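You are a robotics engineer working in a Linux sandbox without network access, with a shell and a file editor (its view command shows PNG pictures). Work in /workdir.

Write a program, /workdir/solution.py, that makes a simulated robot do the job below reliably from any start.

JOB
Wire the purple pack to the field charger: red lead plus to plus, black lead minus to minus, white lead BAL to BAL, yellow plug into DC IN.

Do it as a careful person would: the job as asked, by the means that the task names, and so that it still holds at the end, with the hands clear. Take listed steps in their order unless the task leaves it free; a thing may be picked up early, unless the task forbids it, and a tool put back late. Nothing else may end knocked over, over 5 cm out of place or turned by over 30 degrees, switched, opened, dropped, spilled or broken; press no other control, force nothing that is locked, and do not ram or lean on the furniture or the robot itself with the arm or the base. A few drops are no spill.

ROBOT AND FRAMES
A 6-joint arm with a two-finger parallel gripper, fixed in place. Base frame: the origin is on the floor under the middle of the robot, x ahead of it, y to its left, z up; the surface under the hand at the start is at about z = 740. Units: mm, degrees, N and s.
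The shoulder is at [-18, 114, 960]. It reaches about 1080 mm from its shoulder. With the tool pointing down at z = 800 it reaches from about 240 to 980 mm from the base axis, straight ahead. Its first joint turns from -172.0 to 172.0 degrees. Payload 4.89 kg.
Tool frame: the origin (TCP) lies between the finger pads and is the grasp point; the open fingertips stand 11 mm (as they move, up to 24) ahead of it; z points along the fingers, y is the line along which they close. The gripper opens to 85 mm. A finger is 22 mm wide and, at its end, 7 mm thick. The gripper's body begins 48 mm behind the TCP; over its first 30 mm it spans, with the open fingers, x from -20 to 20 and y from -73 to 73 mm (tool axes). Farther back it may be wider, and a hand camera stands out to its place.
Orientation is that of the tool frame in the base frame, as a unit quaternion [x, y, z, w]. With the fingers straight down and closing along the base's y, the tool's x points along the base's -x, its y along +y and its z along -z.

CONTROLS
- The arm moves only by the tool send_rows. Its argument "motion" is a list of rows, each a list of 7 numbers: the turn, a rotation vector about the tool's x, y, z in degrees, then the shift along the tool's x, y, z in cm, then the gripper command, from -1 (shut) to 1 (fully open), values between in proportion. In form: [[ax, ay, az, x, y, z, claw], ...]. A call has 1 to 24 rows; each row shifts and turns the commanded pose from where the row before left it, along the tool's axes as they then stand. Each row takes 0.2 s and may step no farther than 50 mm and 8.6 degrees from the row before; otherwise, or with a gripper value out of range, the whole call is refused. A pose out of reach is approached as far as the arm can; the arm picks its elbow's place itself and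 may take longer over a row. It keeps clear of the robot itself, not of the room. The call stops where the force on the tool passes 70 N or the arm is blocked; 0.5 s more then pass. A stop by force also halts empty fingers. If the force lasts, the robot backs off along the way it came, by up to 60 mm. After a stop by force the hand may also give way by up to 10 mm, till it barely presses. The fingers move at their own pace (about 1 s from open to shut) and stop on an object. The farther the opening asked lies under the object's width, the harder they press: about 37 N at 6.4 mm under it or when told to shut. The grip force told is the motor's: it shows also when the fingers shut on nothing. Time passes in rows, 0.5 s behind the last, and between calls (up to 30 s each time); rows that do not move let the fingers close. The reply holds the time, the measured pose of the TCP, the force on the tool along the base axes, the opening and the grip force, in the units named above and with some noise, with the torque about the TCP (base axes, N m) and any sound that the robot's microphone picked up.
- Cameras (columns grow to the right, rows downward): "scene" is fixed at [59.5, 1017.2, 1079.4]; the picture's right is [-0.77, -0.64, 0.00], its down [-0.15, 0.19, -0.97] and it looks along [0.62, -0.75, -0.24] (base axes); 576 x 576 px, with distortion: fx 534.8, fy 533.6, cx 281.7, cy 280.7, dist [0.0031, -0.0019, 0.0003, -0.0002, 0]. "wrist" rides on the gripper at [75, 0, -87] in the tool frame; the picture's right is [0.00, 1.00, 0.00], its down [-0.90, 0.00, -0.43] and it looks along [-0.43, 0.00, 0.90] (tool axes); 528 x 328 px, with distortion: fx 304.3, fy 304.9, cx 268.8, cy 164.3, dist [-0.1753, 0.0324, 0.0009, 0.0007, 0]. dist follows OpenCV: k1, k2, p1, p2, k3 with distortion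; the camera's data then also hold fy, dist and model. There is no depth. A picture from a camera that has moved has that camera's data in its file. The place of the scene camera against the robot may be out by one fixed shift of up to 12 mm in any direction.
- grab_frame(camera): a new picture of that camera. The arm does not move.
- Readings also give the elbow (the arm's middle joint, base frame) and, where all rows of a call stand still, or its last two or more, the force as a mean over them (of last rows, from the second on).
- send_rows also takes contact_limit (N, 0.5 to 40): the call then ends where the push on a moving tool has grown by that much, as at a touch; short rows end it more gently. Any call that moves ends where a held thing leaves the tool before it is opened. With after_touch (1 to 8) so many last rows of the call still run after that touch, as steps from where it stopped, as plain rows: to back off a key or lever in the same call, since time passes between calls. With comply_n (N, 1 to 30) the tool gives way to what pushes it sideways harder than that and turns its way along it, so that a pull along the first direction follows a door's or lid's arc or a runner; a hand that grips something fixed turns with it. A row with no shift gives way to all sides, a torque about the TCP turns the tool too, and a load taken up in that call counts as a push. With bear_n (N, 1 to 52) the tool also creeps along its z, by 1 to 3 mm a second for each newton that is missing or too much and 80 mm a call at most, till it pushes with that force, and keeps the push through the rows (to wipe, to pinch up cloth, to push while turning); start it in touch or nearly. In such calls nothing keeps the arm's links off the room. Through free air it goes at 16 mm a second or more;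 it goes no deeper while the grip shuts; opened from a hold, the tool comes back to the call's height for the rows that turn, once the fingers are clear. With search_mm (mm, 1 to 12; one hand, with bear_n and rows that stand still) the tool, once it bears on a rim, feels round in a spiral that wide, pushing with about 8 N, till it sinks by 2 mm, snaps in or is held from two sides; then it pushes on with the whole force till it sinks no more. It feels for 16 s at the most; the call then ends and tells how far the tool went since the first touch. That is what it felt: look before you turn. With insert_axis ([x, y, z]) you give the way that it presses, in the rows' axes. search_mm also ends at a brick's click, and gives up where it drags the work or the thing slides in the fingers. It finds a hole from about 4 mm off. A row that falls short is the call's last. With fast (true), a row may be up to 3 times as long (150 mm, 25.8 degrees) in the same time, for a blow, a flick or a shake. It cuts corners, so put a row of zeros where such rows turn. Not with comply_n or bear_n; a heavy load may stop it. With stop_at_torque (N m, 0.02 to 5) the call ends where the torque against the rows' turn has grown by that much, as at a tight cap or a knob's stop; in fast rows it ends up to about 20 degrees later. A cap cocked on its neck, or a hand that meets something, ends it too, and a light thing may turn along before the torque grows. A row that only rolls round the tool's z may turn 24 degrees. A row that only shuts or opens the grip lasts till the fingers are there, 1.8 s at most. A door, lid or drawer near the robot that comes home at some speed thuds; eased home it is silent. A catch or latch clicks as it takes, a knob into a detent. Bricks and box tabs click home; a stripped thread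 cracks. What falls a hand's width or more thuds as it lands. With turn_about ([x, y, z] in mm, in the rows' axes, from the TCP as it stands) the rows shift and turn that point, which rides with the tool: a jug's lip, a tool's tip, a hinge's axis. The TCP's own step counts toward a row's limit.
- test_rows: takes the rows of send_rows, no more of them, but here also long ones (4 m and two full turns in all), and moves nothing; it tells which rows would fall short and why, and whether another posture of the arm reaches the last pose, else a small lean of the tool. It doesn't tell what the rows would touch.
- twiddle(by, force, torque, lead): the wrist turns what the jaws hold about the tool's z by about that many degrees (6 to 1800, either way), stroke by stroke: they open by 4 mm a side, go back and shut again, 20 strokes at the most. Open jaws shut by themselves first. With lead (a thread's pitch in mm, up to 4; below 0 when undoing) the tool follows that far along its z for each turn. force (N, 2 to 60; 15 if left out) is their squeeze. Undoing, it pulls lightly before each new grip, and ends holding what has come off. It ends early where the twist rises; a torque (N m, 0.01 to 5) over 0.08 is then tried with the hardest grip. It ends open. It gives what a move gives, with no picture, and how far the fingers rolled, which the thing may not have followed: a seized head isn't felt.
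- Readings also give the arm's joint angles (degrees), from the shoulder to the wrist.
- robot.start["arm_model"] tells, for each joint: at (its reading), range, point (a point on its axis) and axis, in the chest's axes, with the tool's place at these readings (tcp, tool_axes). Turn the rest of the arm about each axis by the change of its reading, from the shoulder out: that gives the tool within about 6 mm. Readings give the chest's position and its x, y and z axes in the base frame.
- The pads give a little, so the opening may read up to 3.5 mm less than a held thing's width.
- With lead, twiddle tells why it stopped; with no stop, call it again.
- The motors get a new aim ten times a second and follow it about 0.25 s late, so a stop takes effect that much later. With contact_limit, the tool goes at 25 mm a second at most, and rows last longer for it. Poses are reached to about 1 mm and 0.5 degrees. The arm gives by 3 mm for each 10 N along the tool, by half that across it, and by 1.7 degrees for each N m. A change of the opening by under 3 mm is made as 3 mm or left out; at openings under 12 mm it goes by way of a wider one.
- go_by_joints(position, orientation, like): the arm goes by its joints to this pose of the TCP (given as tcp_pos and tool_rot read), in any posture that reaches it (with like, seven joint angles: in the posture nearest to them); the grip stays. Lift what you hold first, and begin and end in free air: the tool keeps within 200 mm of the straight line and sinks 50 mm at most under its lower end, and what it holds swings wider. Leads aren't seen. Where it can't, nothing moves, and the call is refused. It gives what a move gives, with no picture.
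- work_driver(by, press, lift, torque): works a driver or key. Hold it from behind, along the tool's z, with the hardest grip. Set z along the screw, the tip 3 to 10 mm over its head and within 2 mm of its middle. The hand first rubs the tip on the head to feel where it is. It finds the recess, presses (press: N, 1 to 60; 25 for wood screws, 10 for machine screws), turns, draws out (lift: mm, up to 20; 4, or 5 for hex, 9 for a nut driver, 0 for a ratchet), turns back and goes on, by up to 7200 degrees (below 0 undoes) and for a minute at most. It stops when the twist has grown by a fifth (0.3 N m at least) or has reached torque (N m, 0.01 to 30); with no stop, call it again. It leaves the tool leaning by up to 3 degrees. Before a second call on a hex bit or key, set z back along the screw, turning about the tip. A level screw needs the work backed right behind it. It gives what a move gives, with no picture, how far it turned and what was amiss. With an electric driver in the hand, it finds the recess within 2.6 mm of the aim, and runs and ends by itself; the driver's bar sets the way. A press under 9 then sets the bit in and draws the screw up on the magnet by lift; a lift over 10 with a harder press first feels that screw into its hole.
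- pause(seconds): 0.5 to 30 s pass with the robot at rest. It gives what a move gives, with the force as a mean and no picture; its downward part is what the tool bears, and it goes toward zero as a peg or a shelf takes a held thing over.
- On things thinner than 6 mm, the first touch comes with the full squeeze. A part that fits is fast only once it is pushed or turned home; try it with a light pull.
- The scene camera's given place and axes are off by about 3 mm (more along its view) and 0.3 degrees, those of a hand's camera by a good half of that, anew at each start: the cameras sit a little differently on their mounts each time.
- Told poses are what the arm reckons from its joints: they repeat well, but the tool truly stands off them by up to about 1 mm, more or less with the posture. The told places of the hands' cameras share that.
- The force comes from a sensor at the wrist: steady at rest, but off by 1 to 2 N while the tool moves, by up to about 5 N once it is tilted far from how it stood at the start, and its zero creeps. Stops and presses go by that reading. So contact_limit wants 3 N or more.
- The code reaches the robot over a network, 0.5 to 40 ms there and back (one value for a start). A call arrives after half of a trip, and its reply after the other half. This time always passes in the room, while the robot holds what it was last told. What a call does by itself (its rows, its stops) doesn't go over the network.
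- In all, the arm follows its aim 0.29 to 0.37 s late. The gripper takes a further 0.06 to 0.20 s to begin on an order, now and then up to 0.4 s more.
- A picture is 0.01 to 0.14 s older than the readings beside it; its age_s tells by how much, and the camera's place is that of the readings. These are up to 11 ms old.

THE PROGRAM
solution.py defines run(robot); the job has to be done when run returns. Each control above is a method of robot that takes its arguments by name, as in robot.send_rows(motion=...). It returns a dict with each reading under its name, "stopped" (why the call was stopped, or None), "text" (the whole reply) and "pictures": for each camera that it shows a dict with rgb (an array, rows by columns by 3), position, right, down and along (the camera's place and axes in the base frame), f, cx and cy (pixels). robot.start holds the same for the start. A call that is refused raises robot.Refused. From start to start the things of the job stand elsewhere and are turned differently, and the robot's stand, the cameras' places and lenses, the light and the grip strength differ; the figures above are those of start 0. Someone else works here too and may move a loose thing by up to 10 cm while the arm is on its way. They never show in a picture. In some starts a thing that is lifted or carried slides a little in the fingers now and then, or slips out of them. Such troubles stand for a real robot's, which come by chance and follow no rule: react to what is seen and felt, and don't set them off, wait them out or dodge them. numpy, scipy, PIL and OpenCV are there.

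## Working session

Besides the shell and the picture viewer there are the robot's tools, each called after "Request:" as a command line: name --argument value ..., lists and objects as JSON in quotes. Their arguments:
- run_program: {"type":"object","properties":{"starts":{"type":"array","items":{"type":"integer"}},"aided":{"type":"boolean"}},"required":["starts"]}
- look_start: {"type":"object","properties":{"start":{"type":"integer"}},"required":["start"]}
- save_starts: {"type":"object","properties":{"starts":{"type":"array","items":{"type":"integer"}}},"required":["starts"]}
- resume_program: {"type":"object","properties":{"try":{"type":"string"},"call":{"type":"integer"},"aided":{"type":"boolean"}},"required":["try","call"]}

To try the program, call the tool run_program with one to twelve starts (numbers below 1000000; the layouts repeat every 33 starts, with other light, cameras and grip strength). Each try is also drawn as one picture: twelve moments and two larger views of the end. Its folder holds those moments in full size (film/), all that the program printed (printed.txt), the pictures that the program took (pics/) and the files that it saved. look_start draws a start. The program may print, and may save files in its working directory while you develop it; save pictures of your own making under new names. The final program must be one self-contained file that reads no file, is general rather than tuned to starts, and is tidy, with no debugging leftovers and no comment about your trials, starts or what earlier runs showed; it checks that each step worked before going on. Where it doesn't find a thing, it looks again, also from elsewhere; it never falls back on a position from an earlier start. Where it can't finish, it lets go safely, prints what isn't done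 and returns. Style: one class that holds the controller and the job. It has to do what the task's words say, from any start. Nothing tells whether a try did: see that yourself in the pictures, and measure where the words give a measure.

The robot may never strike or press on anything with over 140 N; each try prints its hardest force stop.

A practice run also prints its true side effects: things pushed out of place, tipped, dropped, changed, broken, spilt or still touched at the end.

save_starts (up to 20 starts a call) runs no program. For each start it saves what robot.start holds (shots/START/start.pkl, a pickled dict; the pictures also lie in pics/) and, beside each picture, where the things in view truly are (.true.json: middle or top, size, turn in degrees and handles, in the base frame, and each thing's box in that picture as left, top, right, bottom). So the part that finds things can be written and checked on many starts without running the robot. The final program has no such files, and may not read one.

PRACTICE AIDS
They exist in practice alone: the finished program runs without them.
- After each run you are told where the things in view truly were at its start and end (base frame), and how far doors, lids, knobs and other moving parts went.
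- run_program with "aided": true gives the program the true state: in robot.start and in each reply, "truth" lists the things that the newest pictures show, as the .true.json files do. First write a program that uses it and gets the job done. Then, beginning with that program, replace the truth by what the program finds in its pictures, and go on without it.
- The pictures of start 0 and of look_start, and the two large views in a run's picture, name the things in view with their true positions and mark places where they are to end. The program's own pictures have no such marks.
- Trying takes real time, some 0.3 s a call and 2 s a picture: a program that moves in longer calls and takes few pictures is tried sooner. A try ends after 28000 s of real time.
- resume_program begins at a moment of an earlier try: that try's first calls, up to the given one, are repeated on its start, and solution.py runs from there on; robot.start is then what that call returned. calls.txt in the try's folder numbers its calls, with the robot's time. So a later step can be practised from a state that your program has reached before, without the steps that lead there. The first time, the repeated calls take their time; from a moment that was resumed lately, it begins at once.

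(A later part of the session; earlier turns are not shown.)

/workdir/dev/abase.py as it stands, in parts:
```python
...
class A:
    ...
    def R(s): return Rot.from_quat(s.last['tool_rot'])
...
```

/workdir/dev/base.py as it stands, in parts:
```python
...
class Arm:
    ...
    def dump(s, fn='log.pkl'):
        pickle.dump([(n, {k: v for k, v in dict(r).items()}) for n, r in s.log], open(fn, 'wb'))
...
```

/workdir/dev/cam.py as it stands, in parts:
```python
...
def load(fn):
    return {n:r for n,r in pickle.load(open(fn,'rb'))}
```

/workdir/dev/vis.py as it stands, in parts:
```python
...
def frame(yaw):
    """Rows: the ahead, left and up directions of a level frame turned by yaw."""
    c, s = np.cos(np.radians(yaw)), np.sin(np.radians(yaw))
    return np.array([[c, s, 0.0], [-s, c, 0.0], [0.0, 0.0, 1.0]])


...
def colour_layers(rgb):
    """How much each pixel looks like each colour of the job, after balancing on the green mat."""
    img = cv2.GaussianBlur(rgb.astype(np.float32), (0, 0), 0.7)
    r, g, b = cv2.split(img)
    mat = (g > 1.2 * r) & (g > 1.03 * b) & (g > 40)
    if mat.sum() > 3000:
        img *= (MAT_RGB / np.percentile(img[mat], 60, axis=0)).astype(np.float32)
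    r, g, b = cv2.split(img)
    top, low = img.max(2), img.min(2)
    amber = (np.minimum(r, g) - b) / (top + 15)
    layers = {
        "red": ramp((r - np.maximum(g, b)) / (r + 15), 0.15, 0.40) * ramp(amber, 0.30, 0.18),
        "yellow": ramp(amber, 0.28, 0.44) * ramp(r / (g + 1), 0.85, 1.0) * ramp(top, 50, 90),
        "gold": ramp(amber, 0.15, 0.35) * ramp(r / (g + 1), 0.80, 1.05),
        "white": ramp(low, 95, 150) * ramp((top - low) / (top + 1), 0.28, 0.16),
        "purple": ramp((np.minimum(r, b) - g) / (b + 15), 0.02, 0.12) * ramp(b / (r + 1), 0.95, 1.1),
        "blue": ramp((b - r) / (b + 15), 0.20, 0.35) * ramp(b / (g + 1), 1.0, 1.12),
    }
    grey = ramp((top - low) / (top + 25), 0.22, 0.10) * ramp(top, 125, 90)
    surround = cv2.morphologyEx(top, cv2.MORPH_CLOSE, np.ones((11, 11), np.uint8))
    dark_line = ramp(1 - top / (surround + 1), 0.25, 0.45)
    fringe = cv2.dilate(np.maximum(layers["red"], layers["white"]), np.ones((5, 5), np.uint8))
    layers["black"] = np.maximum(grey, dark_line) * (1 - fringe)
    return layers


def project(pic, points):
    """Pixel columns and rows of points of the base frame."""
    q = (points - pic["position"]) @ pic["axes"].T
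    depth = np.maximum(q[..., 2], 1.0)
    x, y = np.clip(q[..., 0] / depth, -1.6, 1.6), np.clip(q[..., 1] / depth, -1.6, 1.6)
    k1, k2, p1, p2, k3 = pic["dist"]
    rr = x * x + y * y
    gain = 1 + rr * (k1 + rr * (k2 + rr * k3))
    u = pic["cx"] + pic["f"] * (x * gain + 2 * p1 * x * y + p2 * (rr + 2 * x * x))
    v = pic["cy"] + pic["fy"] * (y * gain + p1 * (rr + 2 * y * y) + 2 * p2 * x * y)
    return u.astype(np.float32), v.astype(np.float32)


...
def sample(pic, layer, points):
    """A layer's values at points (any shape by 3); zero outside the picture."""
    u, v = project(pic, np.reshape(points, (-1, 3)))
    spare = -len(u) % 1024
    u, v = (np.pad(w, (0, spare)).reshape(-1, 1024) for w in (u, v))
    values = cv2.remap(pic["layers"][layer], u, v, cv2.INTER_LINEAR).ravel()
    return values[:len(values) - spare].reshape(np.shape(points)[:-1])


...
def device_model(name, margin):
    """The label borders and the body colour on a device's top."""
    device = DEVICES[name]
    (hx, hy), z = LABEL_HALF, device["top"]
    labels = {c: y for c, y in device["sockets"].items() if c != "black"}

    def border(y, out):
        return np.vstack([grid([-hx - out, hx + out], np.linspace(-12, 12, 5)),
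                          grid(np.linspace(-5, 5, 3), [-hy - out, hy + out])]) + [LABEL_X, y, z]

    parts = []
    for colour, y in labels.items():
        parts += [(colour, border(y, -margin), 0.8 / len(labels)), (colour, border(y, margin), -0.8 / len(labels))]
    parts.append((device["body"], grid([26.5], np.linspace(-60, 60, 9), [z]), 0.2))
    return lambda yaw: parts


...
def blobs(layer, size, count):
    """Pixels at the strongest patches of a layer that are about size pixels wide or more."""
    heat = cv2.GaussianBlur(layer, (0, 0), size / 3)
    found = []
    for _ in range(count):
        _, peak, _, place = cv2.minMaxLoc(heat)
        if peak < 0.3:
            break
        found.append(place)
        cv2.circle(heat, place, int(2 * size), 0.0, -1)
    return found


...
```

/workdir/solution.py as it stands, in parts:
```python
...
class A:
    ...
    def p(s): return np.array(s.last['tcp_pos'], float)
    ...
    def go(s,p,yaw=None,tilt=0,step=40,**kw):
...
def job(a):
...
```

```bash
cd /workdir; cat > dev/t11.py <<'E'
import sys; sys.path.insert(0,'dev')
from vis import *
import pickle,json
np.set_printoptions(precision=2,suppress=True,linewidth=200)
def mount(r):
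    pic=r['pictures']['wrist']; R=Rotation.from_quat(r['tool_rot']); p=np.array(r['tcp_pos'])
    return R.inv().apply(pic['position']-p)
def sym(r):
    rgb=r['pictures']['wrist']['rgb']
    g=np.log(cv2.GaussianBlur(rgb.astype(np.float32).max(2),(0,0),1.0)+20)
    gx,gy=cv2.Sobel(g,-1,1,0),cv2.Sobel(g,-1,0,1); n=np.hypot(gx,gy)+.3; gx/=n; gy/=n
    w=r['gripper_width']
    V,D=np.meshgrid(np.arange(205,300.),np.arange(w*1.15,w*1.15+55),indexing='ij'); V=V.astype(np.float32); D=D.astype(np.float32)
    C=np.arange(258,280,.25); f=lambda im,u: cv2.remap(im,u.astype(np.float32),V,cv2.INTER_LINEAR)
    e=[(-f(gx,c+D)*f(gx,c-D)+f(gy,c+D)*f(gy,c-D)).mean() for c in C]
    return C[np.argmax(e)]-268.8,max(e)
log=pickle.load(open('runs/006_start0/log.pkl','rb'))
print(np.array([sym(r)[0] for n,r in log]))
A=np.array([[*mount(s),*sym(s)] for s in (pickle.load(open(f'shots/{i}/start.pkl','rb')) for i in range(33))])
print(A[:,1]); print(A[:,3]); print(A[:,4]); print(np.corrcoef(A[:,1],A[:,3])[0,1])
ims=[pickle.load(open(f'shots/{i}/start.pkl','rb'))['pictures']['wrist']['rgb'][190:320,110:430] for i in np.argsort(A[:,3])[[0,1,2,16,-2,-1]]]
cv2.imwrite('dev/m.png',np.vstack(ims)[...,::-1])
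E
python3 dev/t11.py
```

```text
[-0.05 -0.05 -0.05 -0.05 -0.3  -0.3  -0.3  -0.3  -0.05 -0.05 -0.05 -0.3  -0.3  -0.3  -0.3  -0.05 -0.3  -0.05 -0.3  -0.3  -0.05 -0.05 -0.3  -0.05 -0.3  -0.3  -0.3  -0.05 -0.3  -0.05 -0.3  -0.3  -0.3
 -0.3  -0.05 -0.05 -0.3  -0.05 -0.3  -0.05 -0.05 -0.05 -0.3  -0.3  -0.05 -0.05]
[-0.7  -1.3   0.15 -1.   -1.23 -0.7   0.9   0.25 -0.95  0.3  -0.8  -0.87  1.05  1.3  -0.1   0.1   0.85 -1.17 -0.87 -0.9   0.77  0.2  -0.4  -0.32  0.92  0.3   0.5   0.1   1.3  -0.8   0.97  0.8   0.2 ]
[-0.05 -0.8   1.45 -2.8  -1.3   1.95 -1.55 -3.55  0.45 -1.8   5.45 -0.8  -2.55 -1.8  -2.8  -0.55 -3.55 -3.3  -6.3   0.45 -4.55  2.2  -1.8  -0.55  1.45  0.2   1.7  -0.8  -2.3  -4.3  -1.8  -1.8  -3.55]
[0.17 0.16 0.12 0.21 0.14 0.14 0.12 0.19 0.17 0.2  0.11 0.18 0.13 0.15 0.14 0.15 0.2  0.14 0.16 0.21 0.17 0.17 0.18 0.19 0.19 0.18 0.14 0.16 0.17 0.12 0.18 0.18 0.14]
-0.10310797897725213
```

```bash
cd /workdir; cat > dev/src.py <<'E'
"""Wires the purple pack to the field charger: red, black and white lead, then the yellow plug.

Everything is found with the wrist camera. Each plug is gripped from above by its body, pushed
into its socket till it snaps, and then checked in a picture. A plug that lies under other cords
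is first drawn into the open by its own cord.
"""
import cv2
import numpy as np
from scipy.spatial.transform import Rotation

BENCH_Z = 740.0
UP = np.array([0.0, 0.0, 1.0])
MAT_RGB = np.array([74.0, 112.0, 92.0])

# A device's frame has its origin on the bench under the middle of the socket face, x into the
# device and y to the left. A coloured label lies on its top, straight above each socket.
DEVICES = {
    "pack": dict(body="purple", top=51.0, sockets=dict(white=-42.0, black=0.0, red=42.0)),
    "charger": dict(body="blue", top=60.0, sockets=dict(white=-60.0, black=-20.0, red=20.0, yellow=60.0)),
}
LABEL_X, LABEL_HALF, SOCKET_Z = 13.2, (10.0, 17.0), 32.0

# A plug's frame has its origin in the middle of the body and x towards the pin. The plugs are
# listed in the order of the job. half and flat are the half widths of the body and of its top,
# lit is the height at which its outline shows best.
PLUGS = {
    "red": dict(pin=14.0, half=7.0, flat=3.5, lit=0.0),
    "black": dict(pin=14.0, half=7.0, flat=3.5, lit=0.0),
    "white": dict(pin=7.0, half=8.5, flat=8.5, lit=6.0),
    "yellow": dict(pin=9.0, half=7.0, flat=3.5, lit=0.0),
}
BODY_HALF, BOOT_END, PLUG_RADIUS, CORD_RADIUS, CORD_LENGTH = 14.0, 22.0, 6.0, 2.0, 310.0
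LOOP_DEPTH = 165.0  # a lead plugged in at both ends hangs within this distance of the faces

# Heights of the TCP over the bench, and its place behind the middle of a held plug.
GRIP_Z, CARRY_Z, HOVER_Z, GRIP_BACK = 25.0, 78.0, 90.0, 3.5
GIVE = 0.2  # mm by which hand and arm give for each newton across the tool


# ---------------------------------------------------------------- geometry

def wrap(angle):
    return (angle + 180.0) % 360.0 - 180.0


def frame(yaw):
    """Rows: the ahead, left and up directions of a level frame turned by yaw."""
    c, s = np.cos(np.radians(yaw)), np.sin(np.radians(yaw))
    return np.array([[c, s, 0.0], [-s, c, 0.0], [0.0, 0.0, 1.0]])


def bearing(vector):
    return float(np.degrees(np.arctan2(vector[1], vector[0])))


def at_height(point, height):
    return np.array([point[0], point[1], BENCH_Z + height])


def tool_rotation(yaw, tilt=0.0):
    """Fingers down and closing across the heading yaw; tilt swings their tips ahead."""
    return Rotation.from_euler("ZY", [yaw, 180.0 - tilt], degrees=True)


def grid(xs, ys, zs=0.0):
    return np.stack(np.meshgrid(xs, ys, zs, indexing="ij"), -1).reshape(-1, 3).astype(float)


def ramp(value, low, high):
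    return np.clip((value - low) / (high - low), 0.0, 1.0)


# ---------------------------------------------------------------- pictures

def colour_layers(rgb):
    """How much each pixel looks like each colour of the job, after balancing on the green mat."""
    img = cv2.GaussianBlur(rgb.astype(np.float32), (0, 0), 0.7)
    r, g, b = cv2.split(img)
    mat = (g > 1.2 * r) & (g > 1.03 * b) & (g > 40)
    if mat.sum() > 3000:
        img *= (MAT_RGB / np.percentile(img[mat], 60, axis=0)).astype(np.float32)
    r, g, b = cv2.split(img)
    top, low = img.max(2), img.min(2)
    amber = (np.minimum(r, g) - b) / (top + 15)
    layers = {
        "red": ramp((r - np.maximum(g, b)) / (r + 15), 0.15, 0.40) * ramp(amber, 0.30, 0.18),
        "yellow": ramp(amber, 0.28, 0.44) * ramp(r / (g + 1), 0.85, 1.0) * ramp(top, 50, 90),
        "gold": ramp(amber, 0.15, 0.35) * ramp(r / (g + 1), 0.80, 1.05),
        "white": ramp(low, 95, 150) * ramp((top - low) / (top + 1), 0.28, 0.16),
        "purple": ramp((np.minimum(r, b) - g) / (b + 15), 0.02, 0.12) * ramp(b / (r + 1), 0.95, 1.1),
        "blue": ramp((b - r) / (b + 15), 0.20, 0.35) * ramp(b / (g + 1), 1.0, 1.12),
    }
    grey = ramp((top - low) / (top + 25), 0.22, 0.10) * ramp(top, 125, 90)
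    surround = cv2.morphologyEx(top, cv2.MORPH_CLOSE, np.ones((11, 11), np.uint8))
    dark_line = ramp(1 - top / (surround + 1), 0.25, 0.45)
    bright = np.max([layers["red"], layers["white"], layers["yellow"]], axis=0)
    layers["black"] = np.maximum(grey, dark_line) * (1 - cv2.dilate(bright, np.ones((5, 5), np.uint8)))
    layers["cords"] = np.maximum(bright, layers["black"])
    return layers


def outside_fingers(pic, opening):
    """One where the picture shows the scene, zero where the hand may be in the way."""
    rows, cols = np.indices(pic["rgb"].shape[:2])
    side = np.abs(cols - pic["cx"])
    if opening > 70:
        hand = (side > 90) & (rows > 199 + np.clip(side - 130, 0, 60))
    else:
        hand = rows > 184 + np.clip(side - 55, 0, 60)
    return (~hand).astype(np.float32)


def camera_side(pic, opening):
    """The camera's place along the tool's y, from the column about which the fingers are symmetric."""
    shade = np.log(cv2.GaussianBlur(pic["rgb"].astype(np.float32).max(2), (0, 0), 1.0) + 20)
    slope = np.dstack([cv2.Sobel(shade, -1, 1, 0), cv2.Sobel(shade, -1, 0, 1)])
    slope /= np.linalg.norm(slope, axis=2, keepdims=True) + 0.3
    rows, out = np.indices((95, 55), np.float32)
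    rows, out = rows + 205, out + np.float32(1.15 * opening)

    def symmetry(column):
        left, right = (cv2.remap(slope, np.float32(column) + way * out, rows, cv2.INTER_LINEAR) for way in (-1, 1))
        return (left * right * [-1, 1]).sum()

    finger_distance = 122.0
    return (pic["cx"] - max(pic["cx"] + np.arange(-12, 12.1, 0.25), key=symmetry)) * finger_distance / pic["f"]


def project(pic, points):
    """Pixel columns and rows of points of the base frame."""
    q = (points - pic["position"]) @ pic["axes"].T
    depth = np.maximum(q[..., 2], 1.0)
    x, y = np.clip(q[..., 0] / depth, -1.6, 1.6), np.clip(q[..., 1] / depth, -1.6, 1.6)
    k1, k2, p1, p2, k3 = pic["dist"]
    rr = x * x + y * y
    gain = 1 + rr * (k1 + rr * (k2 + rr * k3))
    u = pic["cx"] + pic["f"] * (x * gain + 2 * p1 * x * y + p2 * (rr + 2 * x * x))
    v = pic["cy"] + pic["fy"] * (y * gain + p1 * (rr + 2 * y * y) + 2 * p2 * x * y)
    return u.astype(np.float32), v.astype(np.float32)


def unproject(pic, pixels, height):
    """The points at a height over the bench that pixels (any shape by 2) show."""
    lens = np.array([[pic["f"], 0, pic["cx"]], [0, pic["fy"], pic["cy"]], [0, 0, 1]])
    flat = cv2.undistortPoints(np.reshape(pixels, (-1, 1, 2)).astype(float), lens, pic["dist"]).reshape(-1, 2)
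    rays = np.column_stack([flat, np.ones(len(flat))]) @ pic["axes"]
    points = pic["position"] + rays * (BENCH_Z + height - pic["position"][2]) / np.minimum(rays[:, 2:], -1e-3)
    return points.reshape(*np.shape(pixels)[:-1], 3)


def sample(pic, layer, points):
    """A layer's values at points (any shape by 3); zero outside the picture."""
    u, v = project(pic, np.reshape(points, (-1, 3)))
    spare = -len(u) % 1024
    u, v = (np.pad(w, (0, spare)).reshape(-1, 1024) for w in (u, v))
    values = cv2.remap(pic["layers"][layer], u, v, cv2.INTER_LINEAR).ravel()
    return values[:len(values) - spare].reshape(np.shape(points)[:-1])


def pixel_size(pic, point):
    return np.linalg.norm(point - pic["position"]) / pic["f"]


def blobs(layer, size, count):
    """Pixels at the strongest patches of a layer that are about size pixels wide or more."""
    heat = cv2.GaussianBlur(layer, (0, 0), size / 3)
    found = []
    for _ in range(count):
        _, peak, _, place = cv2.minMaxLoc(heat)
        if peak < 0.3:
            break
        found.append(place)
        cv2.circle(heat, place, int(1.5 * size), 0.0, -1)
    return found


# ---------------------------------------------------------------- fitting models to pictures
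# A model maps a yaw to a list of (layer, points, weight). Its score at a pose sums each weight
# times the mean of that layer at the points. A fit is (score, centre, yaw).

def best_fit(pic, model, centre, yaws, reach, step):
    steps = np.arange(-reach, reach + step / 2, step)
    best = (-np.inf, centre, 0.0)
    for yaw in yaws:
        axes = frame(yaw)
        places = centre + grid(steps, steps) @ axes
        score = sum(weight * sample(pic, layer, places[:, None] + points @ axes).mean(1)
                    for layer, points, weight in model(yaw))
        i = int(np.argmax(score))
        if score[i] > best[0]:
            best = (float(score[i]), places[i], float(wrap(yaw)))
    return best


def refine_fit(pic, model, fit, step, turn):
    for scale in (1.0, 0.5, 0.25, 0.125):
        fit = best_fit(pic, model, fit[1], fit[2] + scale * turn * np.arange(-2, 3), 2 * scale * step, scale * step)
    return fit


def device_model(name, margin):
    """The label borders and the body colour on a device's top."""
    device = DEVICES[name]
    (hx, hy), z = LABEL_HALF, device["top"]
    labels = {c: y for c, y in device["sockets"].items() if c != "black"}

    def border(y, out):
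        return np.vstack([grid([-hx - out, hx + out], np.linspace(-12, 12, 5)),
                          grid(np.linspace(-5, 5, 5), [-hy - out, hy + out])]) + [LABEL_X, y, z]

    parts = [(device["body"], grid([26.5], np.linspace(-60, 60, 9), [z]), 0.3)]
    for colour, y in labels.items():
        parts += [(colour, border(y, -margin), 0.7 / len(labels)), (colour, border(y, margin), -0.7 / len(labels))]
    return lambda yaw: parts


def find_device(pic, name):
    """The best fit of a device anywhere in the picture; its sockets face the robot, more or less."""
    device, fits = DEVICES[name], []
    for pixel in blobs(pic["layers"][device["body"]], 18, 3):
        centre = at_height(unproject(pic, pixel, device["top"]), 0.0)
        fits.append(best_fit(pic, device_model(name, 4.0), centre, bearing(centre) + np.arange(-85, 86, 5), 100, 4))
    if not fits:
        return 0.0, None, None
    fit = refine_fit(pic, device_model(name, 2.0), max(fits, key=lambda f: f[0]), 1.5, 1.5)
    _, centre, yaw = refine_fit(pic, device_model(name, pixel_size(pic, fit[1])), fit, 0.7, 0.5)
    return fit[0], centre, yaw


def plug_model(pic, colour, centre, seated=False):
    """A plug's outline as this camera sees it near that place; of a seated plug, the rear only."""
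    plug = PLUGS[colour]
    sight = centre - pic["position"]
    margin = max(0.8, 1.3 * pixel_size(pic, centre))
    ends = np.array([-1.0] if seated else [-1.0, 1.0])
    sides = np.linspace(-11, 2 if seated else 11, 7)
    shoulders = np.array([-1, 1]) * (plug["half"] + 5.0) / 2
    tip = BODY_HALF + plug["pin"]

    def model(yaw):
        along, across, _ = np.abs(frame(yaw) @ sight / sight[2])
        outer_half = max(plug["half"], plug["flat"] + PLUG_RADIUS * across) + margin
        outer_end = BODY_HALF + PLUG_RADIUS * along * plug["flat"] / plug["half"] + margin + 0.5
        parts = [(colour, grid(sides, np.array([-1, 0, 1]) * (plug["half"] - margin), plug["lit"]), 0.55),
                 (colour, grid(sides, [-outer_half, outer_half]), -0.45),
                 (colour, grid(ends * (BODY_HALF - margin), shoulders, plug["lit"]), 0.25),
                 (colour, grid(ends * outer_end, shoulders), -0.25),
                 (colour, grid(np.linspace(-34, -18, 6), [0]), 0.2),
                 (colour, grid(np.linspace(-30, -20, 3), [-6.5, 6.5]), -0.15)]
        if not seated:
            parts.append((colour, grid(tip + np.linspace(3, 9, 3), [-2, 0, 2]), -0.2))
        if not seated and colour in ("red", "black"):
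            pin = np.linspace(outer_end + 2, tip - 2, 4)
            parts += [("gold", grid(pin, [0]), 0.25), ("gold", grid(pin, [-5, 5]), -0.2)]
        return parts

    return model


def find_plugs(pic, colour, allowed):
    """Fits of plugs lying on the bench, best first; allowed tells which points may hold one."""
    layer = pic["layers"][colour]
    pixels = np.dstack(np.indices(layer.shape)[::-1])
    layer = layer * allowed(unproject(pic, pixels, PLUG_RADIUS))
    fits = []
    for pixel in blobs(layer, 13 * pic["f"] / (pic["position"][2] - BENCH_Z), 14):
        centre = unproject(pic, pixel, PLUG_RADIUS)
        model = plug_model(pic, colour, centre)
        fit = best_fit(pic, model, centre, np.arange(0, 360, 10), 9.0, 1.5)
        if fit[0] > 0.3:
            fits.append(refine_fit(pic, model, fit, 1.0, 3.0))
    return distinct([fit for fit in fits if allowed(fit[1])])


def distinct(fits):
    """The fits, best first, without the weaker of two at one place."""
    kept = []
    for fit in sorted(fits, key=lambda f: -f[0]):
        if all(np.linalg.norm(fit[1] - other[1]) > 18 for other in kept):
            kept.append(fit)
    return kept


def cord_model(colour):
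    """A short straight piece of cord."""
    line = np.linspace(-10, 10, 9)
    parts = [(colour, grid(line, [-0.8, 0.8]), 1.0), (colour, grid(line, [-4.5, -3.2, 3.2, 4.5]), -1.0)]
    return lambda yaw: parts


def trace_cord(pic, colour, point, yaw, step=5.0):
    """Follows a cord on the bench from a point; lists (length so far, point, yaw)."""
    point, path = at_height(point, CORD_RADIUS), []
    turns, ahead = np.arange(-24, 25, 3), np.arange(4, 22, 2)
    for length in np.arange(step, CORD_LENGTH, step):
        ways = np.array([frame(yaw + turn)[0] for turn in turns])
        hits = sample(pic, colour, point + ways[:, None] * ahead[:, None]).mean(1) - 0.002 * np.abs(turns)
        i = int(np.argmax(hits))
        if hits[i] < 0.15:
            break
        point, yaw = point + step * ways[i], yaw + turns[i]
        path.append((length, point, yaw))
    return path


def clutter(pic, centre, yaw, inner, outer):
    """The share of the worse finger's landing place that cords or plugs take up."""
    places = (at_height(centre, 4.0) + grid(np.arange(-12, 13, 2), way * np.arange(inner, outer, 1.5)) @ frame(yaw)
              for way in (-1, 1))
    return max(float((sample(pic, "cords", points) > 0.5).mean()) for points in places)


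def jaw_gap(colour):
    """The opening with which a plug is straddled."""
    return 2 * PLUGS[colour]["half"] + 10.0


class Wiring:
    """Holds the controller and the job."""

    def __init__(self, robot):
        self.robot = robot
        self.state = robot.start
        self.yaw = bearing(-self.rotation.apply([1, 0, 0]))
        self.claw = 1.0
        self.camera_sides = []
        self.devices = {}  # name: (origin, yaw)
        self.seated = set()  # (colour, device)
        self.snapped = False

    # ------------------------------------------------------------ arm and gripper

    @property
    def position(self):
        return np.array(self.state["tcp_pos"], float)

    @property
    def rotation(self):
        return Rotation.from_quat(self.state["tool_rot"])

    @property
    def force(self):
        return np.array(self.state["force"], float)

    def send(self, rows, **options):
        """Runs rows of turn and shift with the present grip; tells whether they ran to their end."""
        for first in range(0, len(rows), 24):
            motion = [[*map(float, row), self.claw] for row in rows[first:first + 24]]
            self.state = self.robot.send_rows(motion=motion, **options)
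            self.snapped |= any(line.startswith("heard") and "snap" in line for line in self.state["text"].splitlines())
            if self.state["stopped"]:
                return False
        return True

    def move(self, target, yaw=None, tilt=0.0, step=40.0, **options):
        """Takes the TCP straight to a pose, turning the way that the wrist's range allows."""
        start, turn = self.position, self.rotation
        facing = bearing(target)
        first = self.yaw + wrap(bearing(turn.apply([0, 1, 0])) - 90 - self.yaw)
        self.yaw = first if yaw is None else facing + wrap(yaw - facing)
        lean = (tool_rotation(first, tilt).inv() * turn).as_rotvec()
        swing = abs(self.yaw - first) + np.degrees(np.linalg.norm(lean))
        count = int(np.ceil(max(np.linalg.norm(target - start) / step, swing / 8.0, 1)))
        rows = []
        for part in np.arange(1, count + 1) / count:
            after = tool_rotation(first + part * (self.yaw - first), tilt) * Rotation.from_rotvec((1 - part) * lean)
            rows.append([*(turn.inv() * after).as_rotvec(degrees=True), *turn.inv().apply(target - start) / count / 10])
            turn = after
        return self.send(rows, **options)

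    def settle(self, target, yaw):
        """Takes out what a move in free air left over."""
        for _ in range(2):
            if np.linalg.norm(self.position - target) > 0.35:
                self.move(target, yaw, step=2.0, contact_limit=8)

    def shift(self, vector, step=2.0, **options):
        count = int(np.ceil(max(np.linalg.norm(vector) / step, 1)))
        return self.send([[0, 0, 0, *self.rotation.inv().apply(vector) / count / 10]] * count, **options)

    def grip(self, opening):
        self.claw = float(np.clip(opening / 42.5 - 1, -1, 1))
        self.send([[0] * 6])

    def rise(self, height=HOVER_Z):
        if self.position[2] < BENCH_Z + height - 3:
            self.move(at_height(self.position, height), step=20.0)

    def holds(self, colour):
        """Whether the jaws are as far apart as that plug is wide."""
        plug = PLUGS[colour]
        narrowest = 2 * (plug["half"] if plug["flat"] == plug["half"] else PLUG_RADIUS)
        return narrowest - 2.5 < self.state["gripper_width"] < 2 * plug["half"] + 1.8

    # ------------------------------------------------------------ looking

    def look(self):
        pic = dict(self.robot.grab_frame(camera="wrist")["pictures"]["wrist"])
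        opening = self.state["gripper_width"]
        self.camera_sides.append(camera_side(pic, opening))
        side = self.rotation.apply([0, 1, 0])
        told = np.array(pic["position"], float)
        pic["position"] = told + side * (np.median(self.camera_sides) - side @ (told - self.position))
        pic["axes"] = np.array([pic["right"], pic["down"], pic["along"]], float)
        pic["dist"] = np.array(pic["dist"], float)
        seen = outside_fingers(pic, opening)
        pic["layers"] = {name: layer * seen for name, layer in colour_layers(pic["rgb"]).items()}
        return pic

    def view(self, target, distance, yaw, tilt):
        """A picture with the hand wide open and the target a little above the picture's middle."""
        self.rise()
        self.claw = 1.0
        turn = tool_rotation(yaw, tilt)
        sight, mount = np.array([-0.33, 0.0, 0.944]), np.array([75.0, 0.0, -87.0])
        self.move(target - turn.apply(distance * sight + mount), yaw, tilt)
        self.send([[0] * 6] * (1 if self.state["gripper_width"] > 83 else 5))
        return self.look()

    def find_devices(self):
        """Sweeps the bench till pack and charger are both measured from close by."""
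        self.rise(330.0)
        for reach in (720.0, 520.0):
            for azimuth in (25.0, -5.0, 55.0, -35.0, 85.0, -65.0):
                pic = self.view(at_height(reach * frame(azimuth)[0], 0.0), 480.0, azimuth, -5.0)
                for name in DEVICES:
                    score, origin, yaw = find_device(pic, name)
                    if name not in self.devices and score > 0.5:
                        self.measure_device(name, origin, yaw)
                if len(self.devices) == len(DEVICES):
                    return True
        return False

    def measure_device(self, name, origin, yaw):
        """Measures a device from above its face; gives the picture, or None if it isn't there."""
        for _ in range(3):
            pic = self.view(at_height(origin, SOCKET_Z), 190.0, yaw, 18.0)
            score, found, found_yaw = find_device(pic, name)
            if score < 0.5:
                break
            centred = np.linalg.norm(found - origin) < 20 and abs(wrap(found_yaw - yaw)) < 10
            origin, yaw = found, found_yaw
            if centred and score > 0.78:
                self.devices[name] = (origin, yaw)
                return pic
        return None

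    def inspect(self, name):
        """Looks at a device again and notes which of its sockets hold a plug."""
        pic = self.measure_device(name, *self.devices[name])
        if pic is None:
            return {}
        origin, yaw = self.devices[name]
        gaps = {}
        for colour in DEVICES[name]["sockets"]:
            centre = self.socket(colour, name) - (BODY_HALF + 3.0) * frame(yaw)[0]
            model = plug_model(pic, colour, centre, seated=True)
            fit = refine_fit(pic, model, best_fit(pic, model, centre, [yaw], 7.0, 1.0), 0.5, 1.0)
            gaps[colour] = (fit[0], *(frame(yaw) @ (self.socket(colour, name) - fit[1]) - [BODY_HALF, 0, 0])[:2])
        return gaps

    # ------------------------------------------------------------ the bench in front of the devices

    @property
    def heading(self):
        return self.devices["charger"][1]

    def local(self, points):
        """Base-frame points in the bench frame: from the pack's face, x ahead and y to the left."""
        return (points - self.devices["pack"][0]) @ frame(self.heading).T

    def place(self, x, y, height=0.0):
        return self.devices["pack"][0] + np.array([x, y, height]) @ frame(self.heading)

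    def socket(self, colour, name):
        origin, yaw = self.devices[name]
        return origin + np.array([0.0, DEVICES[name]["sockets"][colour], SOCKET_Z]) @ frame(yaw)

    def sockets(self, colour, seated):
        """The devices whose socket of that colour is taken, or free."""
        return [name for name, device in DEVICES.items()
                if colour in device["sockets"] and ((colour, name) in self.seated) == seated]

    def span(self, colour):
        """The bench-frame y of a colour's sockets, from right to left."""
        return sorted(self.local(self.socket(colour, name))[1] for name in DEVICES if colour in DEVICES[name]["sockets"])

    def may_hold_plug(self, colour, points):
        x, y, _ = np.moveaxis(self.local(points), -1, 0)
        allowed = (x > -480) & (y > -250) & (y < 450) & (x < np.where(y < -95, 60, -12))
        for name in self.sockets(colour, True):
            allowed &= (x < -45) | (np.abs(y - self.local(self.socket(colour, name))[1]) > 22)
        return allowed

    def hemmed_in(self, centre, yaw):
        """Whether a hand there would meet a device or be among the loops of finished leads."""
        corners = self.local(centre + grid([-14, 14], [-50, 50]) @ frame(yaw))
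        if np.any((corners[:, 0] > -8) & (corners[:, 1] > -90)):
            return True
        x, y, _ = self.local(centre)
        loops = [self.span(colour) for colour in PLUGS if len(self.sockets(colour, True)) == 2]
        return any(x > -LOOP_DEPTH and right - 20 < y < left + 20 for right, left in loops)

    def survey(self, colour, wanted):
        """Looks over the bench, from more places if need be; gives plug fits, each with its picture."""
        found = []
        for x, y, distance in ((-170, 115, 400), (-130, -60, 280), (-130, 280, 280), (-280, 110, 300)):
            pic = self.view(self.place(x, y), distance, self.heading, -15.0)
            fits = find_plugs(pic, colour, lambda points: self.may_hold_plug(colour, points))
            found = distinct(found + [(*fit, pic) for fit in fits])
            if sum(fit[0] > 0.72 or (fit[0] > 0.5 and self.hemmed_in(*fit[1:3])) for fit in found) >= wanted:
                break
        return found, pic

    # ------------------------------------------------------------ handling plugs and cords

    def approach(self, colour, centre, yaw):
        """Hovers over a plug till it shows where it is expected; gives its fit and the picture."""
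        self.rise()
        self.claw = jaw_gap(colour) / 42.5 - 1
        for _ in range(3):
            self.move(at_height(centre + 10 * frame(yaw)[0], HOVER_Z), yaw)
            self.send([[0] * 6] * 2)
            pic = self.look()
            fits = find_plugs(pic, colour, lambda points: self.may_hold_plug(colour, points))
            fits = [fit for fit in fits if fit[0] > 0.6 and np.linalg.norm(fit[1] - centre) < 40]
            if not fits:
                break
            steady = np.linalg.norm(fits[0][1] - centre) < 10 and abs(wrap(fits[0][2] - yaw)) < 12
            _, centre, yaw = fits[0]
            if steady:
                return (*fits[0], pic)
        return None

    def obstructed(self, colour, fit):
        _, centre, yaw, pic = fit
        spot = centre - GRIP_BACK * frame(yaw)[0]
        inner = PLUGS[colour]["half"] + 2.0 + 2.0 * pixel_size(pic, centre)
        return self.hemmed_in(spot, yaw) or clutter(pic, spot, yaw, inner, jaw_gap(colour) / 2 + 8) > 0.06

    def reach_down(self, spot, yaw):
        """Lowers the open fingers till their tips are just off the bench."""
        self.move(at_height(spot, GRIP_Z + 45), yaw, step=20.0)
        self.move(at_height(spot, GRIP_Z + 18), yaw, step=5.0, contact_limit=5)
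        if not self.state["stopped"]:
            self.move(at_height(spot, GRIP_Z), yaw, step=2.0, contact_limit=4)
        return self.position[2] < BENCH_Z + GRIP_Z + 1.8

    def pick(self, colour, fit):
        """Grips a plug by its body; gives the TCP's height over the plug's axis, or None."""
        _, centre, yaw, _ = fit
        if self.reach_down(centre - GRIP_BACK * frame(yaw)[0], yaw):
            self.grip(0.0)
            if self.holds(colour):
                return self.position[2] - BENCH_Z - PLUG_RADIUS
            self.grip(jaw_gap(colour))
        return None

    def carry(self, colour, target, yaw):
        """Takes the held plug over the cords to a target; tells whether it got there."""
        for point, turn, step in ((at_height(self.position, CARRY_Z), None, 4.0),
                                  (at_height(target, CARRY_Z), yaw, 5.0), (target, yaw, 4.0)):
            if not self.move(point, turn, step=step, contact_limit=7) or not self.holds(colour):
                return False
        return True

    def lay_down(self, colour, fit):
        """Puts a held plug back on a bare piece of bench near where it lay, and lets go."""
        _, centre, yaw, pic = fit
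        if self.state["gripper_width"] > 3:
            spots = centre + grid(np.arange(-30, 31, 10), np.arange(-40, 41, 10)) @ frame(yaw)
            others = [other for other in PLUGS if other != colour]
            bed = grid(np.arange(-26, 30, 3), np.arange(-24, 25, 3)) @ frame(yaw)
            spot = min(spots, key=lambda p: self.hemmed_in(p, yaw) + 1e-4 * np.linalg.norm(p - centre)
                       + sum(sample(pic, other, p + bed).mean() for other in others))
            self.move(at_height(self.position, CARRY_Z), step=4.0, contact_limit=7)
            self.move(at_height(spot, CARRY_Z), yaw, step=5.0, contact_limit=7)
            self.move(at_height(self.position, GRIP_Z), step=3.0, contact_limit=4)
        self.grip(jaw_gap(colour))

    def fetch(self, colour, fit, pic, attempt):
        """Draws a lead away from the devices by its cord, so that its plugs come into the open."""
        anchors = [self.socket(colour, name) - (BODY_HALF + BOOT_END) * frame(self.heading)[0]
                   for name in self.sockets(colour, True)]
        tethered = bool(anchors) or len(self.span(colour)) == 1
        if fit is not None:
            _, centre, yaw, pic = fit
            path = trace_cord(pic, colour, centre - BOOT_END * frame(yaw)[0], yaw + 180)
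        else:
            path = []
        spots = [(length, point, yaw) for length, point, yaw in path
                 if 25 <= length <= CORD_LENGTH - 100 and not self.hemmed_in(point, yaw)
                 and clutter(pic, point, yaw, 6.0, 20.0) < 0.04 and sample(pic, colour, point) > 0.4]
        if not spots:
            return False
        length, point, yaw = min(spots, key=lambda spot: abs(spot[0] - (35 if tethered else CORD_LENGTH / 2)))

        yaw = self.heading + wrap(2 * (yaw - self.heading)) / 2
        self.rise()
        self.claw = 22.0 / 42.5 - 1
        self.move(at_height(point + 55 * frame(yaw)[0], HOVER_Z), yaw)
        self.send([[0] * 6] * 2)
        pic = self.look()
        coarse = best_fit(pic, cord_model(colour), point, yaw + np.arange(-30, 31, 6), 6.0, 1.0)
        if coarse[0] < 0.5 or not self.reach_down(*coarse[1:]):
            return False
        self.grip(0.0)
        if not 1.0 < self.state["gripper_width"] < 6.0:
            self.grip(22.0)
            return False

        x, y, _ = self.local(coarse[1])
        plug_x = self.local(fit[1])[0]
        back = np.clip(plug_x + LOOP_DEPTH + 45, 50, 170) if self.hemmed_in(*fit[1:3]) else 55.0
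        aside = np.clip(np.mean(self.span(colour)) - y, -0.5 * back, 0.5 * back) * (-1) ** attempt
        target = self.place(x - back, y + aside)
        for anchor in anchors:
            out = at_height(target, 0.0) - at_height(anchor, 0.0)
            target = anchor + out * min(1.0, (CORD_LENGTH - length - 35) / np.linalg.norm(out))
        self.shift(3 * UP)
        self.move(at_height(target, GRIP_Z + 3), step=3.0, contact_limit=4)
        self.grip(22.0)
        return True

    # ------------------------------------------------------------ plugging in

    def push(self, ahead, distance):
        self.shift(distance * ahead, step=1.0, contact_limit=22)

    def rock(self):
        """Keeps pushing and pitches the plug up and down, which frees a cocked pin."""
        turns = [0, 0, 1, 1, 1, 0, -1, -1, -1, -1, -1, -1, 0, 1, 1, 1, 0]
        self.send([[0, turn, 0, 0, 0, 0] for turn in turns], bear_n=20, insert_axis=[-1, 0, 0],
                  turn_about=[-30, 0, 18])

    def feel_for_hole(self):
        self.send([[0] * 6] * 3, bear_n=17, search_mm=6, insert_axis=[-1, 0, 0])

    def relax(self, rest):
        """Moves with the load on the tool till it is gone."""
        for _ in range(3):
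            load = self.force - rest
            if np.linalg.norm(load) < 3.0:
                break
            self.shift(0.8 * GIVE * load)

    def insert(self, colour, name, above):
        """Carries the held plug to its socket and pushes it home; tells whether it snapped in."""
        yaw = self.devices[name][1]
        ahead, pin = frame(yaw)[0], PLUGS[colour]["pin"]
        home = self.socket(colour, name) - (BODY_HALF + GRIP_BACK) * ahead + above * UP
        ready = home - (pin + 4.0) * ahead
        if not self.carry(colour, ready - 8 * ahead, yaw):
            return False
        self.look()
        rest, self.snapped = self.force, False
        for feel in (False, True):
            self.move(ready, yaw, step=2.0, contact_limit=6)
            self.settle(ready, yaw)
            if feel:
                self.feel_for_hole()
            if not self.snapped:
                self.push(ahead, (home - self.position) @ ahead + 6.0)
            if not self.snapped:
                self.rock()
            self.relax(rest)
            if self.snapped or not self.holds(colour):
                break
            self.shift(((ready - self.position) @ ahead - 4) * ahead, contact_limit=9)
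        return self.snapped

    def choose(self, colour, fits):
        """Orders the (plug, device) pairs so that the lead's two legs need not cross."""
        free = self.sockets(colour, False)
        if len(free) == 1:
            return [(fits[0], free[0])]
        free.sort(key=lambda name: self.local(self.socket(colour, name))[1])
        right_y, left_y = self.span(colour)
        if len(fits) == 1:
            return [(fits[0], free[int(self.local(fits[0][1])[1] > (right_y + left_y) / 2)])]
        left = frame(fits[0][2])[1] + frame(fits[1][2])[1] + 0.5 * frame(self.heading)[1]
        right_leg, left_leg = sorted(fits, key=lambda fit: fit[1] @ left)
        pairs = [(self.local(left_leg[1])[1] - right_y, right_leg, free[0]),
                 (left_y - self.local(right_leg[1])[1], left_leg, free[1])]
        pairs.sort(key=lambda pair: -pair[0])
        return [pair[1:] for pair in pairs if pair is pairs[0] or pair[0] > 60]

    def wire(self, colour):
        """Plugs in every end of one colour; tells whether all are home."""
        fetches = 0
        for attempt in range(12):
            free = self.sockets(colour, False)
            if not free:
                break
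            fits, pic = self.survey(colour, len(free))
            fits = [fit for fit in fits if fit[0] > 0.5][:len(free)]
            if not fits:
                continue
            hemmed = [fit for fit in fits if self.hemmed_in(*fit[1:3])]
            if hemmed and fetches < 4:
                self.fetch(colour, max(hemmed, key=lambda fit: self.local(fit[1])[0]), pic, fetches // 2)
                fetches += 1
                continue
            pairs = self.choose(colour, fits)
            fit, name = min(pairs, key=lambda pair: self.obstructed(colour, pair[0]))
            close = self.approach(colour, *fit[1:3])
            if close is None:
                continue
            above = None if self.obstructed(colour, close) else self.pick(colour, close)
            if above is None:
                self.fetch(colour, (*close[:3], fit[3]), pic, fetches)
                fetches += 1
            elif self.insert(colour, name, above):
                self.grip(jaw_gap(colour))
                self.seated.add((colour, name))
                self.inspect(name)
            else:
                self.lay_down(colour, close)
        return not self.sockets(colour, False)

    def run(self):
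        if not self.find_devices():
            print("Not done: the pack and the charger were not found.")
            return
        all(self.wire(colour) for colour in PLUGS)
        self.rise(200.0)
        for colour in PLUGS:
            for name in self.sockets(colour, False):
                print(f"Not done: the {colour} plug is not in the {name}.")


def run(robot):
    Wiring(robot).run()
E
cat > dev/wrap.py <<'E'


# ================= development wrapper =================
import pickle as _pk, traceback as _tb, time as _tm
_LOG=[]; _STACK=[]; _TRUTH=[None]
def _f(x):
    if isinstance(x,dict):
        return 'pic' if 'rgb' in x else '{'+' '.join(f'{k}:{_f(v)}' for k,v in x.items())+'}'
    if isinstance(x,np.ndarray):
        if x.shape==(3,) and _W and len(_W[0].devices)==2 and x[2]>700: x=_W[0].local(x)
        return '<'+','.join(f'{v:.0f}' for v in x.ravel()[:3])+'>'
    if isinstance(x,(list,tuple)): return '('+' '.join(_f(v) for v in x[:4] if not (isinstance(v,dict) and 'rgb' in v))+')'
    if isinstance(x,(float,np.floating)): return f'{x:.2f}' if abs(x)<3 else f'{x:.1f}'
    return str(x)
_W=[]; _N=[0]
class _Robot:
    def __init__(s,r): s.r=r; s.start=r.start; s.Refused=r.Refused
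    def __getattr__(s,k): return getattr(s.r,k)
    def send_rows(s,**kw):
        r=s.r.send_rows(**kw); _N[0]+=1
        h=[x for x in r['text'].split('\n') if x.startswith('heard')]
        if r['stopped'] or h or (_STACK and _STACK[-1] in ('push','rock','feel_for_hole')):
            w=_W[0]; p=np.array(r['tcp_pos']); p=w.local(p) if len(w.devices)==2 else p
            print('  '*len(_STACK)+f'#{_N[0]}',_STACK[-1] if _STACK else '',np.round(p,1).tolist(),'F',np.round(r['force']).astype(int).tolist(),'w',r['gripper_width'],(r['stopped'] or '')[:45],*h)
        return r
    def grab_frame(s,**kw):
        r=s.r.grab_frame(**kw); _N[0]+=1; _TRUTH[0]=r.get('truth')
        _LOG.append(('/'.join(_STACK[-2:]),{**_W[0].state,**r})); return r
def _trace(name,show=True):
    fn=getattr(Wiring,name)
    def w(self,*a,**k):
        _STACK.append(name); n0=_N[0]
        try: out=fn(self,*a,**k)
        finally: _STACK.pop()
        if show:
            extra=''
            if name=='approach' and out and _TRUTH[0]:
                T=[t for t in _TRUTH[0] if t['name']==a[0]+' plug']
                if T:
                    t=min(T,key=lambda t:np.linalg.norm(t['centre']-out[1])); yy=t['yaw']+90
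                    e=frame(yy)@(out[1]-np.array(t['centre']))-[22-(36+PLUGS[a[0]]['pin'])/2,0,0]
                    extra=f'err {e[0]:.1f} {e[1]:.1f} {wrap(out[2]-yy):.0f} z{t["centre"][2]:.0f} tilt{t["tilt"]}'
            if name=='approach' and out:
                sp=out[1]-GRIP_BACK*frame(out[2])[0]; extra+=f' clutter {clutter(out[3],sp,out[2],PLUGS[a[0]]["half"]+3.2,jaw_gap(a[0])/2+8):.2f}'
            if name in('pick','fetch'): extra=f'w {self.state["gripper_width"]}'
            if name=='measure_device': extra=f'{np.round(self.devices[a[0]][0][:2],1).tolist()} {self.devices[a[0]][1]:.2f} side {np.median(self.camera_sides):.2f}' if a[0] in self.devices else ''
            args=' '.join(_f(x) for x in a if isinstance(x,str))
            print('  '*len(_STACK)+f'#{n0}-{_N[0]} p{len(_LOG)-1} t{self.state["time_s"]:.0f} {name} {args} -> {_f(out)} {extra}')
        return out
    setattr(Wiring,name,w)
for _n in _SHOW:
    if hasattr(Wiring,_n): _trace(_n)
for _n in _QUIET:
    if hasattr(Wiring,_n): _trace(_n,False)
def run(robot):
    w=Wiring(_Robot(robot)); _W[:]=[w]; _LOG.clear(); _N[0]=0
    try: _MAIN(w)
    except Exception: _tb.print_exc(file=__import__('sys').stdout)
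    finally: _pk.dump(_LOG,open('log.pkl','wb'))
E
cat > dev/mk.sh <<'E'
#!/bin/bash
# builds the development solution.py: source + optional experiment + tracing wrapper
cd /workdir
{ cat dev/src.py
echo "
_SHOW='measure_device inspect survey approach pick fetch insert lay_down wire pinch_cord drag check_hold reseat'.split()
_QUIET='push rock feel_for_hole carry reach_down relax settle find_devices'.split()
_MAIN=lambda w:w.run()"
[ -n "$1" ] && cat $1
cat dev/wrap.py; } > solution.py
python3 -c "import ast;ast.parse(open('solution.py').read())"
E
chmod +x dev/mk.sh; dev/mk.sh
cat > dev/t12.py <<'E'
import sys; sys.path.insert(0,'dev')
from src import *
import pickle,time
class R:
    def __init__(s,r): s.start=r
    def grab_frame(s,camera): return s.start
def mkpic(r):
    return Wiring(R(r)).look()
if __name__=='__main__':
    log=pickle.load(open('runs/006_start0/log.pkl','rb'))
    for i in (0,1,2):
        pic=mkpic(log[i][1]); print([(round(s,2),None if c is None else np.round(c[:2],1).tolist(),y and round(y,2)) for s,c,y in (find_device(pic,d) for d in DEVICES)])
    for n,r in log:
        if n.split()[0] not in ('over','near'): continue
        col=n.split()[1]; pic=mkpic(r); t0=time.time(); o=[]
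        for s,c,y in find_plugs(pic,col,lambda p:(p[...,0]<686)&(p[...,1]>75)&(p[...,1]<775))[:3]:
            txt=f'X({s:.2f})'
            for t in r['truth']:
                if t['name']!=col+' plug': continue
                yy=t['yaw']+90; b=np.array(t['centre'])+frame(yy)[0]*(22-(36+PLUGS[col]['pin'])/2); e=frame(yy)@(c-b)
                if np.hypot(*e[:2])<15: txt=f'[{s:.2f} {e[0]:.1f} {e[1]:.1f} {wrap(y-yy):.0f} cl {clutter(pic,c,y,10,20):.2f} tr {len(trace_cord(pic,col,c-22*frame(y)[0],y+180))*5}]'
            o.append(txt)
        print(n,*o,round(time.time()-t0,1))
E
python3 dev/t12.py
```

```text
[(0.99, [697.4, 322.9], -0.2), (0.5, [694.4, 340.2], -0.12)]
[(1.0, [698.2, 325.0], 0.03), (0.46, [689.4, 345.1], -0.08)]
[(0.68, [706.6, 499.4], -0.59), (1.0, [697.8, 520.2], -0.07)]
over red [1.22 -1.4 -0.6 0 cl 0.46 tr 305] [1.21 -1.8 -0.3 0 cl 0.00 tr 305] X(0.47) 1.0
near red [1.25 -1.4 -0.2 -0 cl 0.00 tr 45] [1.20 -0.6 -0.6 -2 cl 0.29 tr 50] X(0.38) 0.5
over red [1.13 -2.5 0.9 1 cl 0.00 tr 305] [0.52 -0.8 -5.4 -1 cl 0.03 tr 305] X(0.50) 0.9
near red [1.25 -1.6 0.1 1 cl 0.00 tr 45] X(0.53) X(0.46) 0.5
over black [1.17 -1.6 0.6 -1 cl 0.00 tr 305] [0.91 -1.1 0.6 -1 cl 0.07 tr 305] X(0.75) 0.9
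near black [1.15 -1.5 -0.2 -1 cl 0.00 tr 45] [1.09 -0.5 -0.8 0 cl 0.00 tr 50] X(0.41) 0.6
over black [1.12 -1.4 -0.5 1 cl 0.19 tr 305] X(0.75) X(0.67) 0.9
near black [1.09 -0.3 0.9 -1 cl 0.18 tr 45] [0.43 -3.9 -7.9 -162 cl 0.02 tr 40] X(0.40) 0.8
over white [0.75 -2.6 -1.0 1 cl 0.13 tr 305] [0.74 6.4 -0.2 2 cl 0.07 tr 305] X(0.43) 0.7
near white [0.66 -2.2 0.0 -0 cl 0.08 tr 45] [0.60 5.9 1.2 0 cl 0.47 tr 60] X(0.41) 0.4
over white [0.96 -2.0 -0.2 2 cl 0.13 tr 305] [0.84 2.8 0.2 2 cl 0.10 tr 305] X(0.43) 0.7
near white [0.89 -2.4 0.3 1 cl 0.00 tr 45] [0.53 3.1 -1.0 -4 cl 0.44 tr 30] X(0.38) 0.3
over yellow [0.94 -3.3 -1.4 2 cl 0.00 tr 305] X(0.54) X(0.50) 0.7
near yellow [1.00 -1.1 0.0 0 cl 0.00 tr 45] X(0.41) X(0.40) 0.5
```

Request:
run_program --starts '[0]' --aided true

```text
start 0: the program ran to its end; ended at 328 s after 169 calls; force stops 0; side effects: none; picture: runs/012_start0/film.png
truly, at the start (base frame, mm): white lead middle [553.0, 494.0, 742.0]; white plug middle [650.0, 544.0, 746.0], turned -91.0 degrees; white plug middle [648.0, 440.0, 746.0], turned -91.0 degrees; red lead middle [484.0, 381.0, 743.0]; red plug middle [565.0, 458.0, 747.0], turned -74.0 degrees; red plug middle [595.0, 359.0, 746.0], turned -74.0 degrees; black lead middle [522.0, 267.0, 742.0]; black plug middle [631.0, 289.0, 746.0], turned -106.0 degrees; black plug middle [603.0, 189.0, 746.0], turned -106.0 degrees; yellow supply lead middle [574.0, 689.0, 743.0]; yellow plug middle [626.0, 645.0, 746.0], turned -87.0 degrees
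truly, at the end (base frame, mm): white lead middle [553.0, 494.0, 742.0]; white plug middle [650.0, 544.0, 746.0], turned -91.0 degrees; white plug middle [648.0, 440.0, 746.0], turned -91.0 degrees; red lead middle [596.0, 454.0, 758.0]; red plug middle [688.0, 540.0, 772.0], turned -90.0 degrees; red plug middle [689.0, 367.0, 772.0], turned -90.0 degrees; black lead middle [576.0, 423.0, 761.0]; black plug middle [640.0, 313.0, 747.0], turned 56.0 degrees; black plug middle [688.0, 500.0, 772.0], turned -90.0 degrees; yellow supply lead middle [574.0, 689.0, 743.0]; yellow plug middle [626.0, 645.0, 746.0], turned -87.0 degrees; yellow battery keeper middle [403.0, -5.0, 744.0], turned -96.0 degrees; orange receiver middle [508.0, 0.0, 748.0], turned -170.0 degrees; red switch unit middle [398.0, -100.0, 752.0], turned -78.0 degrees; black servo middle [488.0, -90.0, 762.0], turned -82.0 degrees; green receiver battery middle [608.0, 0.0, 755.0], turned -6.0 degrees
73 measure_device charger -> pic [697.9, 520.2] -0.04 side 0.00
  #94-98 p16 t173 inspect charger -> {white:(0.14 7.1 8.9) black:(0.91 -0.99 -0.25) red:(0.97 -0.00 0.37) yellow:(0.06 -5.7 -1.84)} 
  #98-101 p17 t178 survey black -> (((0.76 <-352,-232,6> 173.0) (0.75 <3,-230,6> 10.8) (0.66 <-93,-230,6> 168.9) (0.65 <-163,-230,6> 168.5))) 
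  #101-104 p18 t186 approach black -> None 
  #104-107 p19 t192 survey black -> (((0.75 <-350,-232,6> 175.6) (0.69 <-63,-9,6> -34.1) (0.65 <-82,-231,6> -167.4) (0.65 <-202,-230,6> 11.5))) 
  #107-110 p20 t200 approach black -> None 
  #110-113 p21 t207 survey black -> (((0.75 <-354,-231,6> 172.2) (0.71 <-64,-8,6> -35.6) (0.66 <-180,-230,6> 12.2) (0.65 <-160,-230,6> 168.5))) 
  #113-116 p22 t215 approach black -> None 
  #116-119 p23 t221 survey black -> (((0.75 <-2,-230,6> 9.2) (0.74 <-335,-231,6> 169.2) (0.65 <-164,-230,6> 167.8) (0.65 <-132,-231,6> 169.2))) 
  #119-122 p24 t227 approach black -> None 
  #122-125 p25 t231 survey black -> (((0.75 <-355,-230,6> -175.6) (0.70 <-63,-8,6> -35.6) (0.65 <-317,-230,6> 11.9) (0.64 <-99,-230,6> 168.1))) 
  #125-129 p26 t239 approach black -> None 
  #129-132 p27 t246 survey black -> (((0.78 <14,-230,6> 6.2) (0.76 <-352,-230,6> -174.5) (0.72 <-63,-9,6> -35.2) (0.67 <-162,-230,6> 167.8))) 
  #132-135 p28 t251 approach black -> None 
  #135-138 p29 t255 survey black -> (((0.76 <-350,-231,6> 173.4) (0.66 <-97,-230,6> 168.9) (0.66 <-63,-9,6> -33.8) (0.65 <-195,-230,6> 11.5))) 
  #138-141 p30 t263 approach black -> None 
  #141-144 p31 t270 survey black -> (((0.76 <-352,-230,6> -174.5) (0.74 <-3,-230,6> 9.2) (0.73 <-63,-9,6> -36.0) (0.66 <-168,-230,6> 168.5))) 
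  #144-148 p32 t279 approach black -> None 
  #148-151 p33 t286 survey black -> (((0.77 <-351,-232,6> 172.2) (0.67 <-332,-231,6> 168.9) (0.66 <-184,-230,6> 11.9) (0.65 <-268,-231,6> 168.9))) 
  #151-154 p34 t294 approach black -> None 
  #154-157 p35 t301 survey black -> (((0.76 <-356,-231,6> -174.9) (0.68 <-64,-8,6> -34.1) (0.66 <-198,-230,6> 11.5) (0.65 <-101,-230,6> 168.5))) 
  #157-161 p36 t310 approach black -> None 
  #161-164 p37 t317 survey black -> (((0.73 <-341,-231,6> -171.1) (0.70 <-63,-9,6> -35.6) (0.66 <-174,-231,6> 168.1) (0.65 <-78,-231,6> -168.1))) 
  #164-168 p38 t326 approach black -> None 
#70-168 p38 t326 wire black -> False 
Not done: the black plug is not in the pack.
Not done: the white plug is not in the pack.
Not done: the white plug is not in the charger.
Not done: the yellow plug is not in the charger.
```

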